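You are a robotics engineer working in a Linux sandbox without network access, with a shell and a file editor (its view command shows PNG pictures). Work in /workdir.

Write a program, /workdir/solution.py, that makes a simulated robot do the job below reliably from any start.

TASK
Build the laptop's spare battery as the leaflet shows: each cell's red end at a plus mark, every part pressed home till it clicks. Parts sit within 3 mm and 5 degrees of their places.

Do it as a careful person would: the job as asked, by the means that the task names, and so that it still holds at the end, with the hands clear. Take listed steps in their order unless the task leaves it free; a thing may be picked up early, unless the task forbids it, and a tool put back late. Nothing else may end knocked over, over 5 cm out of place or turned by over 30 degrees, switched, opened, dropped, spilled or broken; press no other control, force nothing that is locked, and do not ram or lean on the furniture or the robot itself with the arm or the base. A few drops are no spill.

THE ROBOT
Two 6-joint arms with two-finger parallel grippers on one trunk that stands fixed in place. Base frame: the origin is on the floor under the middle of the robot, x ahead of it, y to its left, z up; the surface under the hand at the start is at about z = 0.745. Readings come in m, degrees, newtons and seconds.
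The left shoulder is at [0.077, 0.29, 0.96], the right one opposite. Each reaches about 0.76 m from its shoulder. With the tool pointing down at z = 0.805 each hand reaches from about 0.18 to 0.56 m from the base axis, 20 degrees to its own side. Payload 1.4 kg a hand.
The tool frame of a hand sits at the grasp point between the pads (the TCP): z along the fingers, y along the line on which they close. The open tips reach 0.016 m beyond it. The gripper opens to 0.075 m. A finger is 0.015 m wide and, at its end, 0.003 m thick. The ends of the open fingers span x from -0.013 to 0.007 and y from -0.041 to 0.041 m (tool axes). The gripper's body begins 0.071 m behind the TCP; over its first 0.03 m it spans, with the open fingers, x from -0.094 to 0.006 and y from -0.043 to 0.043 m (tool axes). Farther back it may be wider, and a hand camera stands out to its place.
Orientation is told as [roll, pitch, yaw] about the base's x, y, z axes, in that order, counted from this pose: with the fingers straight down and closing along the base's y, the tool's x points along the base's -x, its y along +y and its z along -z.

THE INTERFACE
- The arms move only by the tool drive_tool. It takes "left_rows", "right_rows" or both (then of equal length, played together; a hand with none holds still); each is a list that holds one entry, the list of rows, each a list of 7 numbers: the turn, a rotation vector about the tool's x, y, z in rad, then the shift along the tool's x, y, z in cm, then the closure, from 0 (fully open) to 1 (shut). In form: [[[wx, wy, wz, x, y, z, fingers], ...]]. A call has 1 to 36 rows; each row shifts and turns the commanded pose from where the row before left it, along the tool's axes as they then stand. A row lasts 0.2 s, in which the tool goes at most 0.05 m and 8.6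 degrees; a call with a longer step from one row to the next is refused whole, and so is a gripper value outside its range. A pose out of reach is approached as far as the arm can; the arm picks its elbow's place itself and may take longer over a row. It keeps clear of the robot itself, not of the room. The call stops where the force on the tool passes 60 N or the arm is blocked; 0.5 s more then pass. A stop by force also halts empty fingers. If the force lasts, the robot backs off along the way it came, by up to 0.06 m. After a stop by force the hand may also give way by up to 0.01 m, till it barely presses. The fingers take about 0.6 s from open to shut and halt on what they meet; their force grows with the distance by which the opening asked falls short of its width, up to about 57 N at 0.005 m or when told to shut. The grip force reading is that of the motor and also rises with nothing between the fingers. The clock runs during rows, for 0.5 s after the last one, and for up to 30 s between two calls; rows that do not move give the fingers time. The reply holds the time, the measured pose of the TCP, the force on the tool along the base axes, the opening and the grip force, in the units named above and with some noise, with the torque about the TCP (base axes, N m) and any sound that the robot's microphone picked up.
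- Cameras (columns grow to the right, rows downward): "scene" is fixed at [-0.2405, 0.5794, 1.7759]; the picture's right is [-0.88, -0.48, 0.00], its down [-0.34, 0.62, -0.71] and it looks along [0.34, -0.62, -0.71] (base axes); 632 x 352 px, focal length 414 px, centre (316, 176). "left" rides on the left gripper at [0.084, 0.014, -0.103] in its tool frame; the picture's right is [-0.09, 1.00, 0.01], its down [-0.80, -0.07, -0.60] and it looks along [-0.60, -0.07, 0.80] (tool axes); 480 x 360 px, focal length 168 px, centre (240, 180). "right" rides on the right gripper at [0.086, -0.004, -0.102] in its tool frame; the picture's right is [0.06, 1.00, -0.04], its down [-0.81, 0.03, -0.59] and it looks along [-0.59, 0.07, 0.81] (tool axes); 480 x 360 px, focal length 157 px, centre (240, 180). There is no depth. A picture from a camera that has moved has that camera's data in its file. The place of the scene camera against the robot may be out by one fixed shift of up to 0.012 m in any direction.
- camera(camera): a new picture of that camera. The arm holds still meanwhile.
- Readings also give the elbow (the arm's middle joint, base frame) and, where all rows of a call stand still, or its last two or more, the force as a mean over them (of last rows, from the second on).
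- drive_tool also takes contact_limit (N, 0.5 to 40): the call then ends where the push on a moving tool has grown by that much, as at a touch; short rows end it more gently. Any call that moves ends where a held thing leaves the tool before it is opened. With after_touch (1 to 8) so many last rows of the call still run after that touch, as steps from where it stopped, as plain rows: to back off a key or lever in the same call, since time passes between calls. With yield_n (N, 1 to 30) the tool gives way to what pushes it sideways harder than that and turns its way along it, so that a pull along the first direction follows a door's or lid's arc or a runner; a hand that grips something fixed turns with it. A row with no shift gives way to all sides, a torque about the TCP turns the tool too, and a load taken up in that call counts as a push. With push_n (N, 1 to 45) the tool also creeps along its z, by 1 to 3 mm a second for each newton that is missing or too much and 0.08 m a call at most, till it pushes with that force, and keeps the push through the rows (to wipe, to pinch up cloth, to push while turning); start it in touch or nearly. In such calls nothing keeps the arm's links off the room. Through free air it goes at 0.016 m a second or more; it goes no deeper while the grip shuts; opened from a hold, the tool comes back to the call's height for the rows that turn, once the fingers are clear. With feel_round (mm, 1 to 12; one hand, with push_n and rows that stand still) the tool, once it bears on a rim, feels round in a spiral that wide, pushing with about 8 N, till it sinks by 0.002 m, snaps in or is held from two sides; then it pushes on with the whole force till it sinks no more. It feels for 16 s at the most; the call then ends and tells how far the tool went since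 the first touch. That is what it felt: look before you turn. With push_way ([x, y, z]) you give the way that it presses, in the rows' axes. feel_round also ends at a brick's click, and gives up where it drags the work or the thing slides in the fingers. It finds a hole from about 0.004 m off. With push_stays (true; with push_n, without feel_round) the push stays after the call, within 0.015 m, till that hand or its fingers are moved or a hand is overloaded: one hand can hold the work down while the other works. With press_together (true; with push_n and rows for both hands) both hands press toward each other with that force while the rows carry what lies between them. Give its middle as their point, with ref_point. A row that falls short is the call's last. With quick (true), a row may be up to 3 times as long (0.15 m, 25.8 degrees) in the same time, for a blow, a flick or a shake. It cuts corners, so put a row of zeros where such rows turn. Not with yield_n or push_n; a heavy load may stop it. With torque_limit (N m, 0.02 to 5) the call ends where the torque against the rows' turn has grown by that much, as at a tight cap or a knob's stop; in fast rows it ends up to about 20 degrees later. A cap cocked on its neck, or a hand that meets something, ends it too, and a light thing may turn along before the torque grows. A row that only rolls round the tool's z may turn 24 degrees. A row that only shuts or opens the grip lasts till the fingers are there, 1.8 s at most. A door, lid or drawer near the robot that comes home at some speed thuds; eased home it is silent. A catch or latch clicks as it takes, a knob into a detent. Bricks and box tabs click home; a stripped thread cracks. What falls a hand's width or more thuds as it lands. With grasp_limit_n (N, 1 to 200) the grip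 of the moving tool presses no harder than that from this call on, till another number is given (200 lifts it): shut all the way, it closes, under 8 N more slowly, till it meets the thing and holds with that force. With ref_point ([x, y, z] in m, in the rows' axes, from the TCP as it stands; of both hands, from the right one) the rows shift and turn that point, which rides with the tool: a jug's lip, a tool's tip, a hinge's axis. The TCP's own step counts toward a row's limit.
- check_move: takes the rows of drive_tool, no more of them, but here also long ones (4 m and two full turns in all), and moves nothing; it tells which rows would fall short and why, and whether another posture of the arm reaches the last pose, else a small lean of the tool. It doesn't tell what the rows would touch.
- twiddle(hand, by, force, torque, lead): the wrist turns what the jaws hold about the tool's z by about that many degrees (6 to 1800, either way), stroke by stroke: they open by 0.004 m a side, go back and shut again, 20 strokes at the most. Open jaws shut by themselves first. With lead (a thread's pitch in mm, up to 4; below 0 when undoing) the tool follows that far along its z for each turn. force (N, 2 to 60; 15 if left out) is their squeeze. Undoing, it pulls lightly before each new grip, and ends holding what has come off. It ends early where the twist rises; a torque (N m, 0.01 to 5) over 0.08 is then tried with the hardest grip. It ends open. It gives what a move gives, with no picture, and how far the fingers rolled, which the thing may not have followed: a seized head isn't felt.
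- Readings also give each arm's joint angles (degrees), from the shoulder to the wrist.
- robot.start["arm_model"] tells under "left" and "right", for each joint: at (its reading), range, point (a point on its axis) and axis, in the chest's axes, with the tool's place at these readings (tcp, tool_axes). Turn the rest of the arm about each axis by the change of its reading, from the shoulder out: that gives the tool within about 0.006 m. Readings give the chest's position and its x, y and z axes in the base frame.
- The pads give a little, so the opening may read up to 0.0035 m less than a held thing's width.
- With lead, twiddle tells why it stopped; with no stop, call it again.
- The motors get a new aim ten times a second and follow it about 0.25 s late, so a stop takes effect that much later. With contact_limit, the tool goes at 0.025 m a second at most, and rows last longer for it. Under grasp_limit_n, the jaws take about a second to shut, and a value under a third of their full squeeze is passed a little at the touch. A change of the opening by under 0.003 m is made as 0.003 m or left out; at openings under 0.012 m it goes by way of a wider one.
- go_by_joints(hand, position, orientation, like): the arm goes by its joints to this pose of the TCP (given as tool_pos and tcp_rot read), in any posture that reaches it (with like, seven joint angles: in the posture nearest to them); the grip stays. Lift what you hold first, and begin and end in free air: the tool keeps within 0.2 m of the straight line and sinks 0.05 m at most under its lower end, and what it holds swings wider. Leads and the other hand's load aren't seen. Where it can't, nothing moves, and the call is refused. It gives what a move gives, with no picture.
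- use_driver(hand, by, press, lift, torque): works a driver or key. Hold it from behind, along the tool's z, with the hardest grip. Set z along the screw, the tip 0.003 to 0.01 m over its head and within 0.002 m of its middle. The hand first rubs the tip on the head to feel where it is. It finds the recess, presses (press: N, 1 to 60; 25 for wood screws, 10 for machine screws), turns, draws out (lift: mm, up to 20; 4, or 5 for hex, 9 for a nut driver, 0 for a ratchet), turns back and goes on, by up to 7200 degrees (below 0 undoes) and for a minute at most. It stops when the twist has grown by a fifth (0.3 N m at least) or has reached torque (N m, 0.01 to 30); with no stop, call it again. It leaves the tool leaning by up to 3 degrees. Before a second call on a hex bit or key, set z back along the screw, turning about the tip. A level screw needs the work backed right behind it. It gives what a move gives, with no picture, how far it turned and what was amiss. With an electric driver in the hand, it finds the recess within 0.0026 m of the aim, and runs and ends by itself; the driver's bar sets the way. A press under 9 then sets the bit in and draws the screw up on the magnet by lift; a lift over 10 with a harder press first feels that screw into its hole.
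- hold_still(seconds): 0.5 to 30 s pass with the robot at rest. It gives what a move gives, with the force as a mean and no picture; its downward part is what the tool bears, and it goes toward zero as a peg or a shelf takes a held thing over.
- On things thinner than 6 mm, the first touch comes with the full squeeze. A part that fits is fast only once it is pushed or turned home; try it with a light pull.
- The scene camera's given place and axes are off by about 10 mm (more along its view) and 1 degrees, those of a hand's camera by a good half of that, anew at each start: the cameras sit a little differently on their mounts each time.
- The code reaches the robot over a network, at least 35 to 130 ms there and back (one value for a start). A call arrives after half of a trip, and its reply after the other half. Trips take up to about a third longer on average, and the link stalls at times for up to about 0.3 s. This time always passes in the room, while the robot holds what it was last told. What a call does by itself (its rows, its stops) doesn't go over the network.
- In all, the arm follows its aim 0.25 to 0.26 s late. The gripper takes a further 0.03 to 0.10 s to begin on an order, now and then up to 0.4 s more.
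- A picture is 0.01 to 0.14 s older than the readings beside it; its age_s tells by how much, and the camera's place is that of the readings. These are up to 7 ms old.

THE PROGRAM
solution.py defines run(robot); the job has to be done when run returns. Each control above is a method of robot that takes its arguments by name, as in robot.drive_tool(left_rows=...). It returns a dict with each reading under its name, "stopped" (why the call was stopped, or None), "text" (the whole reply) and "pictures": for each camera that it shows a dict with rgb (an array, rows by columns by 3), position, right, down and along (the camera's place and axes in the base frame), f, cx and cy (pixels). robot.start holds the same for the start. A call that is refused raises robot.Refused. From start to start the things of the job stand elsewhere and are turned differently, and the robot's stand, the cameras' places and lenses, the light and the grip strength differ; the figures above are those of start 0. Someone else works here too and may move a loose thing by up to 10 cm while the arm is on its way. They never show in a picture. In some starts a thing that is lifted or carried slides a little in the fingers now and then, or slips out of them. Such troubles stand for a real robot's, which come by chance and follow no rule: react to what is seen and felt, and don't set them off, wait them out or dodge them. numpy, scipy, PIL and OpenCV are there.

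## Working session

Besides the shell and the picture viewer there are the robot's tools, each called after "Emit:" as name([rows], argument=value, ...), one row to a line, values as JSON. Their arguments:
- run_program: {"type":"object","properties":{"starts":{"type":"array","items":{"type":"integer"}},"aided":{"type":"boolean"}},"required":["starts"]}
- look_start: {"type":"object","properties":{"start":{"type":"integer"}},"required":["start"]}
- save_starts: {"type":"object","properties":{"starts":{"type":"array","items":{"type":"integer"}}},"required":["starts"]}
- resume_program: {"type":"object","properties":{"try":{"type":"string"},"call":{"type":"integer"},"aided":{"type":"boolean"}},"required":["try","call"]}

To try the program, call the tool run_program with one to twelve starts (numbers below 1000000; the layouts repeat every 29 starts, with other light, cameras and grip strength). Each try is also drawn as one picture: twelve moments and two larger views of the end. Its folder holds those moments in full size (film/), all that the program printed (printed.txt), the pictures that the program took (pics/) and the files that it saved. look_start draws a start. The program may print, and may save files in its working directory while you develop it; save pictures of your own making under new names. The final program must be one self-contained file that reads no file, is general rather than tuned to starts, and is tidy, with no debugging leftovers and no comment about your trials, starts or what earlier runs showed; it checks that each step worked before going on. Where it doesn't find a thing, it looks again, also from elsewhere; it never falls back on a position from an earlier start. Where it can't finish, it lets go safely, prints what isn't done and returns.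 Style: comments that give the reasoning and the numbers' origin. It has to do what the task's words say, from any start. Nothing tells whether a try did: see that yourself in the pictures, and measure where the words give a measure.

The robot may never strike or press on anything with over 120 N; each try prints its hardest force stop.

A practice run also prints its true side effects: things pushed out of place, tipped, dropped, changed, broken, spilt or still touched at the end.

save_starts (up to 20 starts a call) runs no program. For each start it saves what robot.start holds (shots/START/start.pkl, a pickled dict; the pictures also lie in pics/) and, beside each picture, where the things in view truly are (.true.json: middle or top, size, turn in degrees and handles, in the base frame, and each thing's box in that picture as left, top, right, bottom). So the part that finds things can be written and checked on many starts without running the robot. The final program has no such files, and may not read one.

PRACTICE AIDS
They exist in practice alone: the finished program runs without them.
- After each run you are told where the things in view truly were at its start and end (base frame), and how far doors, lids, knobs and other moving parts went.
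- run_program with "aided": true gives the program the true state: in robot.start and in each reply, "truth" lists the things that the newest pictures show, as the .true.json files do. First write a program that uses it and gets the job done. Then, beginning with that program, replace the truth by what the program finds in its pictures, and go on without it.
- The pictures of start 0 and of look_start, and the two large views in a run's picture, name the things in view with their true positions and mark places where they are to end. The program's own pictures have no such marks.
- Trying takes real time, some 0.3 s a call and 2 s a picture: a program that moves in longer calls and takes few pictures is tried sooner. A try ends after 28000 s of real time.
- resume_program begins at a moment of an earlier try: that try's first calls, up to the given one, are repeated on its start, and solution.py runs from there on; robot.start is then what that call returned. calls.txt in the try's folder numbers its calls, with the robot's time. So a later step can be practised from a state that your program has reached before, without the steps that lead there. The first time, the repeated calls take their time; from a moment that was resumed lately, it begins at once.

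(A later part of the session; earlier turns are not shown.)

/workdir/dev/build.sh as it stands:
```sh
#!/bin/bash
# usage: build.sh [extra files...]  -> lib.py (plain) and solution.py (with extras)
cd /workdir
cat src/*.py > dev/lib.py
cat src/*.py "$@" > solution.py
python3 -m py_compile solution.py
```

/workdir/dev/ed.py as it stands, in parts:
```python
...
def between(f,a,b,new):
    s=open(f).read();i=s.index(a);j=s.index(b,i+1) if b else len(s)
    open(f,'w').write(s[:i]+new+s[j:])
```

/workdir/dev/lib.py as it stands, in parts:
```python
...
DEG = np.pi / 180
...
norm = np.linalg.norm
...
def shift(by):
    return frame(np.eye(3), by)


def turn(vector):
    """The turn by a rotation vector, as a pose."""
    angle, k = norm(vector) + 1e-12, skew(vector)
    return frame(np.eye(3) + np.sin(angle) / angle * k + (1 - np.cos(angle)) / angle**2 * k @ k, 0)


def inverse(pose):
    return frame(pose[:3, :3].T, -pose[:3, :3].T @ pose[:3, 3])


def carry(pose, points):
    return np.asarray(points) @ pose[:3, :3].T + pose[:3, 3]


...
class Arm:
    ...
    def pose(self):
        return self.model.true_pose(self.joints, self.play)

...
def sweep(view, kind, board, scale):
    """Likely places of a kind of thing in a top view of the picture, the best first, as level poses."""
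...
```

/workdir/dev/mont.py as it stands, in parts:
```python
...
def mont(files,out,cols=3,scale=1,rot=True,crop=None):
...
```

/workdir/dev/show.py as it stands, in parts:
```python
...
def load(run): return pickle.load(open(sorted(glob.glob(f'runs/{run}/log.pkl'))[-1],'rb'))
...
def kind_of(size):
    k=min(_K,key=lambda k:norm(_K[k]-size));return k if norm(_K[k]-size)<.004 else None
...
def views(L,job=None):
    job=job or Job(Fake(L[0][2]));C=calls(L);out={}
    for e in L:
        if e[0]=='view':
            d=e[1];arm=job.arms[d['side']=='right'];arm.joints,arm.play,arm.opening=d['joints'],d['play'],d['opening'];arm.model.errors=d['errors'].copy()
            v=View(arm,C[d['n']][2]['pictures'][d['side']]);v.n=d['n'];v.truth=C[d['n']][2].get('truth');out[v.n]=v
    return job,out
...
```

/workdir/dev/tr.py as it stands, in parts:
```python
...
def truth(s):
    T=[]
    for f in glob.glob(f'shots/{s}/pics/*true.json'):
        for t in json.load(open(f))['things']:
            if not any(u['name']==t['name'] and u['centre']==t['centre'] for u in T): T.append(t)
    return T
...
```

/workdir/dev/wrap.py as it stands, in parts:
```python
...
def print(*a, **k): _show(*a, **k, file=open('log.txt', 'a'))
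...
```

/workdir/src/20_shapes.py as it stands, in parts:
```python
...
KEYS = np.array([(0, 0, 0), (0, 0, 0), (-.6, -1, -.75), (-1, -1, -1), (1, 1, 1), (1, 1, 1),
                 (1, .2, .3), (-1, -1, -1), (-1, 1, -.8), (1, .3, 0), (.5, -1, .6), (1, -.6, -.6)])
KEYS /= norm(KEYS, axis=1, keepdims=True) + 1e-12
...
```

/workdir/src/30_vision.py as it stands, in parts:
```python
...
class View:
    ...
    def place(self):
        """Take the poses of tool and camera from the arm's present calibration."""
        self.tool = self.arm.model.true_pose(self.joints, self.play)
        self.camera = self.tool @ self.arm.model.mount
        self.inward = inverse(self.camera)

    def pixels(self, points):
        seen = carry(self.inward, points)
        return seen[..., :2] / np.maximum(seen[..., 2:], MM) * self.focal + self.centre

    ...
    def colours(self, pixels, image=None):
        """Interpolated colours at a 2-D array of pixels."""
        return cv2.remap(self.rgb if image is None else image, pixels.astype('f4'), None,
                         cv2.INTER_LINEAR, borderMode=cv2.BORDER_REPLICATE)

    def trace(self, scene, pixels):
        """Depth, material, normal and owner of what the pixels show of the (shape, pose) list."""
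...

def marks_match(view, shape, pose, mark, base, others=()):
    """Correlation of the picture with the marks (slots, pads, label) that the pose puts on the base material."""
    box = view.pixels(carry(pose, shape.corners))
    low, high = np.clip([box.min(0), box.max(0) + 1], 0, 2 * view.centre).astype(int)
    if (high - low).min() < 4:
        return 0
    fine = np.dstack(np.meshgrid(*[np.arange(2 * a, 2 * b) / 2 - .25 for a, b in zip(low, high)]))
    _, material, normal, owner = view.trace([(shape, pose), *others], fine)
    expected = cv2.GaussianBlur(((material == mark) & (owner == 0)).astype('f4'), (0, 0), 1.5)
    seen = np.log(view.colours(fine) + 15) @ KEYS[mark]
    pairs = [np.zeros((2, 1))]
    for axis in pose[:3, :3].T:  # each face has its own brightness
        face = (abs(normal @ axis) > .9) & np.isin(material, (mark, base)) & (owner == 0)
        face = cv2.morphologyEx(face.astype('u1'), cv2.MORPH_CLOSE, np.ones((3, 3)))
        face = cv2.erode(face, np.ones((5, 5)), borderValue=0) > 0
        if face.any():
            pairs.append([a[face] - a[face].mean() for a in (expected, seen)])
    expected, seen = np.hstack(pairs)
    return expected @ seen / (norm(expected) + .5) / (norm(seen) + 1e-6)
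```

```bash
cd /workdir && head -14 runs/014_start3/log.txt | cut -c1-220; python3 -m dev.c 014_start3 58 70; head -14 runs/014_start8/log.txt | cut -c1-220;  python3 -m dev.show 014_start3 59-70 3 120,60,360,260
```

```text
shell [0.81 0.69 0.55 0.55 0.63 0.71]
0.8 0.72 0.77 0.76 0.72 0.69 0.7 0.8 0.54 fingers 0.69 [-0.1 -1.8 -0.5]
left [-0.12  0.26  0.2   3.46 -4.49  0.97 -0.    0.44 -0.09  1.28  2.82 -0.34  7.2   7.61 -0.15] 0.9706121646389867
0.87 0.84 0.93 0.79 0.79 0.72 0.88 0.96 0.83 fingers 0.73 [ 0.1 -0.5  5.6]
right [ 0.51 -0.55 -0.3  -0.94  0.22  3.3   0.5   0.32  0.6  -0.41  0.41 -1.68  6.01  7.06 -0.19] 0.9763558554478275
gauge [ 0.   0.   0.5 -4.8  0.2 -3.1] [ 0.5 -0.1] 0.9798387096774194
PART cell left 0.0 [0. 1. 0.] [ 0.  0. -1.]
 watch 60 cell 0.94 [ 0.  -0.1  0.3  0.7  0.7  0.2]
 watch 63 cell 0.0 [-0.  0. -0.  0.  0.  0.]
 grip 0.0 [-0.1  0.   0.1 -0.3  0.4  0.2] [ 0.1 -0.1  0.  -0.4 -0.3  0. ]
TROUBLE the fingers did not close on it
PART guard board right 0.0 [-1.  0.  0.] [ 0.    0.17 -0.98]
 watch 73 guard board 0.97 [ 0.  -0.   0.2  0.5 -0.6 -2.3]
 watch 76 guard board 0.91 [ 0.1  0.4 -0.1 -0.2  0.2  0.1]
58 r  14 [  16.  -206.6  -83.2] 96.8 [ 300.8 -461.  1003.1] [-0.1, -0.5, -2.5] 0.075 [0.5, -0.1, -0.4] ([0.335, -0.288, 0.763], -21.0, 0)
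59 l  14 [   2.4 -100.3  172.2] 100.2 [375.  356.7 835.6] [-3.2, 1.1, 71.2] 0.0313 [-0.5, -0.1, -0.4] ([0.374, 0.355, 0.764], 70.0, 0)
61 l  7 [ 0.5  2.4 27.1] 102.3 [374.1 354.6 807.1] [-3.1, 1.2, 71.1] 0.0313 [2.4, 1.0, -0.1] ([0.388, 0.309, 0.764], 106.0, 176)
62 l  3 [-0.9  1.2  8.7] 103.4 [373.  355.4 799. ] [-2.9, 1.3, 71.6] 0.0313 [0.6, -0.6, 0.4] ([0.388, 0.309, 0.764], 106.0, 176)
64 l  3 [-1.4  0.4 11.6] 104.7 [373.9 355.7 786.7] [-3.4, 1.3, 71.5] 0.0313 [-0.5, 0.1, 0.6] ([0.387, 0.309, 0.764], 106.0, 171)
65 l  2 [-1.1  1.1  5.3] 105.7 [372.8 356.6 781. ] [-3.0, 1.3, 71.6] 0.0313 [-0.2, -0.1, 0.2] ([0.387, 0.308, 0.764], 106.0, 171)
66 l  1 [-0.7 -0.2  2.7] 106.4 [372.7 357.4 778.1] [-2.8, 1.4, 71.6] 0.0313 [-2.6, -1.5, -0.4] ([0.387, 0.308, 0.764], 106.0, 171)
67 l {'grasp_limit_n': 40} 4 [0. 0. 0.] 109.0 [373.2 357.2 778.1] [-2.9, 1.3, 71.5] 0.0 [-0.2, -0.4, -0.8] ([0.387, 0.308, 0.764], 106.0, 171)
68 l  4 [0. 0. 0.] 110.7 [373.2 357.3 778.1] [-2.9, 1.3, 71.5] 0.075 [0.1, -0.3, -0.3] ([0.387, 0.308, 0.764], 106.0, 171)
69 r  4 [0. 0. 0.] 112.6 [ 300.5 -460.6 1003.1] [0.0, -0.5, -2.2] 0.0265 [-0.4, 0.7, -0.1] ([0.335, -0.288, 0.763], -21.0, 0)
70 l  4 [  0.9  -2.  -37.9] 113.9 [372.4 356.1 812.2] [-2.6, 1.5, 71.5] 0.075 [0.3, -0.8, -0.9] ([0.387, 0.308, 0.764], 106.0, 171)
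shell [0.81 0.61 0.61 0.56 0.68 0.69]
0.81 0.73 0.87 0.73 0.72 0.77 0.77 0.87 0.69 fingers 0.74 [ 1.9  0.6 -0.5]
left [ 0.31 -0.21 -0.19 -1.24 -2.52 -0.08 -0.    0.85 -0.95  3.36  0.82 -2.14  3.95  7.4  -0.16] 0.9445790951069597
0.86 0.96 0.96 0.92 0.88 0.95 0.94 0.93 0.8 fingers 0.71 [ 0.7 -4.   1.9]
right [ 0.48 -0.07  0.13  3.79 -4.65 -2.41 -0.3   1.31 -1.95  5.46 -0.14 -2.25  0.71  7.6  -0.12] 0.9484020525124461
gauge [  0.    0.    0.1 -11.   -1.    3.9] [ 0.4 -0.1] 0.9516129032258064
PART cell left 0.0 [ 0. -1.  0.] [ 0.  0. -1.]
 watch 61 cell 0.94 [-0.  -0.1 -0.2  1.4 -1.8 -4.5]
 watch 64 cell 0.89 [-0.  -0.   0.2 -0.4 -0.3 -0.8]
 grip 0.0162 [ 0.   0.2 -0.1  0.5  0.3  0.6] [-0.1 -0.2 -0.1 -1.   0.7 -0.2]
 watch 70 cell 0.92 [ 0.  -1.2 -0.1 -0.3  0.1  0.2]
 watch 74 cell 0.69 [ 0.  -0.6  0.   0.3 -0.   0. ]
 watch 74 shell 0.8 [-0.3  0.1 -0.1 -1.2  1.1 -0.4]
 watch 77 cell 0.81 [ 0.  -0.6  0.   0.3 -0.1  0. ]
```

View /workdir/v/a.png

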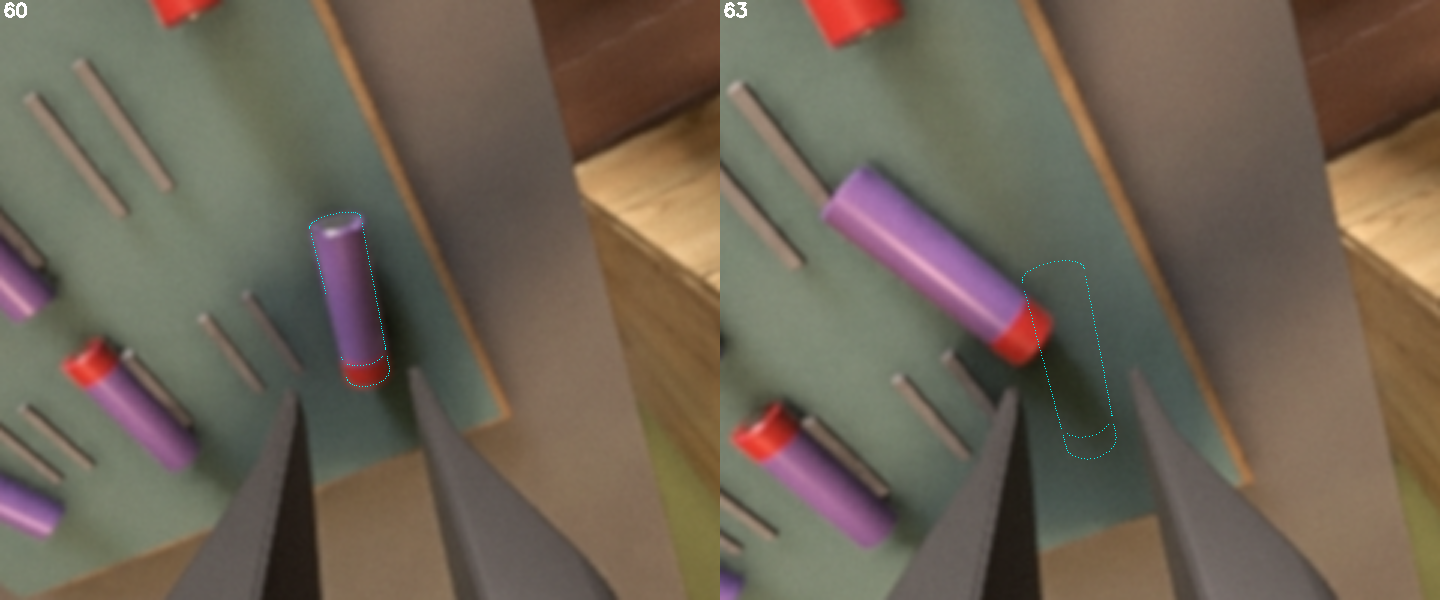

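```bash
cd /workdir && python3 - <<'E'
from dev.ed import *
between('src/30_vision.py','def marks_match',None,'''def marks_match(view, shape, pose, mark, base, others=()):
    """Correlation of the picture with the marks (slots, pads, label) that the pose puts on the base material."""
    box = view.pixels(carry(pose, shape.corners))
    low, high = np.clip([box.min(0), box.max(0) + 1], 0, 2 * view.centre).astype(int)
    if (high - low).min() < 4:
        return 0
    step = max(.5, norm(high - low) / 200)
    fine = np.dstack(np.meshgrid(*[np.arange(a, b, step) for a, b in zip(low, high)]))
    _, material, normal, owner = view.trace([(shape, pose), *others], fine)
    expected = cv2.GaussianBlur(((material == mark) & (owner == 0)).astype('f4'), (0, 0), 1.5)
    both = np.dstack([expected, np.log(view.colours(fine) + 15) @ KEYS[mark]])
    pairs = [np.zeros((1, 2))]
    for axis in range(3):  # each face has its own brightness, and shadows: take out the local mean
        face = (abs(normal @ pose[:3, :3]).argmax(2) == axis) & np.isin(material, (mark, base)) & (owner == 0)
        face = cv2.morphologyEx(face.astype('f4'), cv2.MORPH_CLOSE, np.ones((3, 3)))
        face = cv2.erode(face, np.ones((5, 5)), borderValue=0) > 0
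        total = cv2.GaussianBlur(np.dstack([both, face]) * face[..., None], (0, 0), norm(face.shape) / 10)[face]
        pairs.append(both[face] - total[:, :2] / total[:, 2:])
    expected, seen = np.vstack(pairs).T
    return expected @ seen / (norm(expected) + .5) / (norm(seen) + 1e-6)


''')
sub('src/20_shapes.py','(1, .3, 0), (.5','(1, -.5, 0), (.5')
E
dev/build.sh; python3 -m dev.cu 0 guard | cut -c1-14|xargs;  python3 -m dev.cu 3 guard| cut -c1-14|tail -9|xargs; python3 -m dev.cu 3 connector|tail -9
cat > dev/t10.py <<'E'
from dev.tr import *
import time
NAMES = {'battery cell': 'cell', 'guard board': 'guard board', 'battery connector': 'connector', 'battery lid': 'lid'}
for s in range(20):
    T=truth(s);sh=[t for t in T if 'shell' in t['name']][0];W=shift(sh['centre'])@turn(sh['yaw']*DEG*Z);b=[t for t in T if 'work board' in t['name']][0]
    c=carry(inverse(W),b['centre']);print(s,((c[:2]-np.array(b['size'][:2])/2)*1e3).round(),((c[:2]+np.array(b['size'][:2])/2)*1e3).round(),b['size'][2],[(t['name'],(carry(inverse(W),t['centre'])*1e3).round().tolist(),t['size']) for t in T if t['name'] not in NAMES and 'battery' not in t['name'] and norm(carry(inverse(W),t['centre']))<.5])
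for s in (0,3,8):
    L=load(f'014_start{s}');job,V=views(L);T=truth(s);F=[e[1] for e in L if e[0]=='fit']
    fitted={f['n'] for f in F};side=[v for n,v in V.items() if n not in fitted and n<60]
    scale=F[-1]['scale'];board=[f for f in F if f['n']<60 and kind_of(f['size'])=='shell'][-1]['pose'][2,3]
    for v in side:
        v.place();out=[]
        for name,kind in NAMES.items():
            if (kind=='cell')!=(v.arm.side=='left'): continue
            t0=time.time();P=sweep(v,kind,board,scale)
            out.append((kind[:4],len(P),[int(min(norm(p[:2,3]-t['centre'][:2]) for t in T if t['name']==name)*1e3) for p in P[:8 if kind=='cell' else 4]],round(time.time()-t0,1)))
        print(s,v.n,*out)
E
python3 -m dev.t10
```

```text
{name:
27 0.81 0.78 [ 47 0.91 0.0 [ 49 0.92 0.84 [ 39 0.83 0.57 [ 33 0.97 0.68 [ 3 0.96 0.78 [ 35 0.91 0.81 [ 31 0.83 0.5 [ 37 0.88 0.6 [
21 0.98 0.83 [ 355.24 -229.96  757.86] 22.372275613129236
17 0.96 0.81 [ 354.2  -229.54  758.49] 22.822319814981523
45 0.94 0.84 [ 355.31 -228.39  758.43] 22.482453323876584
19 0.74 0.78 [ 354.24 -229.87  758.44] 23.14900735234409
3 0.88 0.78 [ 353.81 -227.38  758.15] 21.962992247110474
27 0.84 0.8 [ 355.22 -228.53  759.11] 22.36844685323796
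37 0.88 0.8 [ 354.71 -226.3   760.34] 23.162164907295935
35 0.72 0.66 [ 354.31 -226.86  760.72] 21.431381282609244
47 0.98 0.71 [ 353.93 -228.1   758.38] 21.33613405121601
0 [-405. -194.] [410. 117.] 0.014 []
1 [-394. -196.] [395. 117.] 0.014 []
2 [-389. -184.] [391. 112.] 0.015 []
3 [-394. -193.] [387. 116.] 0.014 []
4 [-400. -188.] [401. 113.] 0.015 []
5 [-399. -188.] [398. 112.] 0.015 []
6 [-404. -197.] [406. 119.] 0.014 []
7 [-390. -199.] [391. 118.] 0.015 [('hinge pack', [261.0, 165.0, -138.0], [0.102, 0.037, 0.015]), ('socket pack', [197.0, 222.0, -137.0], [0.065, 0.04, 0.016])]
8 [-392. -186.] [391. 112.] 0.014 []
9 [-402. -189.] [400. 115.] 0.014 []
10 [-395. -192.] [395. 116.] 0.015 []
11 [-401. -186.] [400. 111.] 0.014 []
12 [-390. -196.] [389. 118.] 0.015 []
13 [-395. -188.] [397. 113.] 0.014 []
14 [-408. -187.] [406. 112.] 0.014 []
15 [-402. -198.] [405. 118.] 0.014 []
16 [-407. -193.] [407. 116.] 0.014 []
17 [-399. -187.] [404. 112.] 0.015 []
18 [-403. -192.] [402. 115.] 0.014 []
19 [-410. -187.] [408. 112.] 0.014 [('hinge pack', [273.0, 152.0, -138.0], [0.11, 0.04, 0.015])]
0 23 ('cell', 4, [20, 16, 24, 24], 0.4)
0 25 ('cell', 4, [20, 22, 25, 25], 0.4)
0 27 ('cell', 6, [18, 23, 22, 20, 24, 28], 0.4)
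0 29 ('cell', 4, [24, 18, 22, 23], 0.4)
0 50 ('guar', 11, [35, 121, 29, 91], 0.0) ('conn', 28, [475, 219, 181, 458], 0.0) ('lid', 22, [341, 44, 505, 554], 0.6)
0 52 ('guar', 11, [116, 40, 29, 24], 0.0) ('conn', 24, [220, 283, 181, 178], 0.0) ('lid', 23, [17, 68, 323, 253], 0.6)
0 54 ('guar', 9, [23, 36, 139, 140], 0.0) ('conn', 29, [178, 10, 121, 331], 0.0) ('lid', 26, [71, 8, 257, 295], 0.6)
0 56 ('guar', 11, [38, 15, 21, 29], 0.0) ('conn', 13, [283, 214, 179, 442], 0.0) ('lid', 23, [15, 68, 310, 344], 0.6)
3 22 ('cell', 5, [9, 10, 11, 7, 10], 0.4)
3 24 ('cell', 4, [11, 9, 9, 6], 0.4)
3 26 ('cell', 5, [9, 11, 10, 9, 7], 0.4)
3 28 ('cell', 3, [10, 12, 11], 0.4)
3 50 ('guar', 13, [476, 261, 327, 453], 0.0) ('conn', 20, [167, 495, 479, 208], 0.0) ('lid', 30, [5, 567, 480, 536], 0.7)
3 52 ('guar', 5, [274, 332, 224, 302], 0.0) ('conn', 15, [169, 208, 174, 375], 0.0) ('lid', 24, [3, 54, 261, 330], 0.7)
3 54 ('guar', 8, [25, 24, 276, 242], 0.0) ('conn', 15, [171, 303, 364, 150], 0.0) ('lid', 20, [5, 299, 210, 330], 0.7)
3 56 ('guar', 8, [22, 27, 295, 257], 0.0) ('conn', 8, [174, 168, 206, 3], 0.0) ('lid', 13, [3, 51, 66, 212], 0.6)
8 22 ('cell', 5, [9, 15, 6, 13, 12], 0.4)
8 24 ('cell', 2, [7, 3], 0.4)
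8 26 ('cell', 5, [11, 10, 11, 1, 3], 0.4)
8 28 ('cell', 3, [8, 9, 11], 0.4)
8 51 ('guar', 3, [478, 124, 244], 0.0) ('conn', 18, [159, 240, 132, 145], 0.0) ('lid', 20, [31, 390, 285, 334], 0.7)
8 53 ('guar', 1, [249], 0.0) ('conn', 13, [193, 263, 159, 117], 0.0) ('lid', 18, [7, 49, 360, 251], 0.6)
8 55 ('guar', 5, [20, 27, 27, 13], 0.0) ('conn', 25, [163, 117, 292, 295], 0.0) ('lid', 29, [48, 268, 357, 30], 0.7)
8 57 ('guar', 1, [20], 0.0) ('conn', 6, [257, 191, 153, 177], 0.0) ('lid', 20, [14, 49, 477, 396], 0.7)xargs: unmatched single quote; by default quotes are special to xargs unless you use the -0 option
```

```bash
cd /workdir && python3 - <<'E'
from dev.show import *
ims=[]
for s,ns in ((0,(50,52,54,56)),(3,(50,52,54,56)),(8,(51,53,55,57))):
    L=load(f'014_start{s}');job,V=views(L)
    ims+=[V[n].rgb[:270].astype('u1') for n in ns]
mont(ims,'v/a.png',4,1,rot=False)
E
```

```text
(no output)
```

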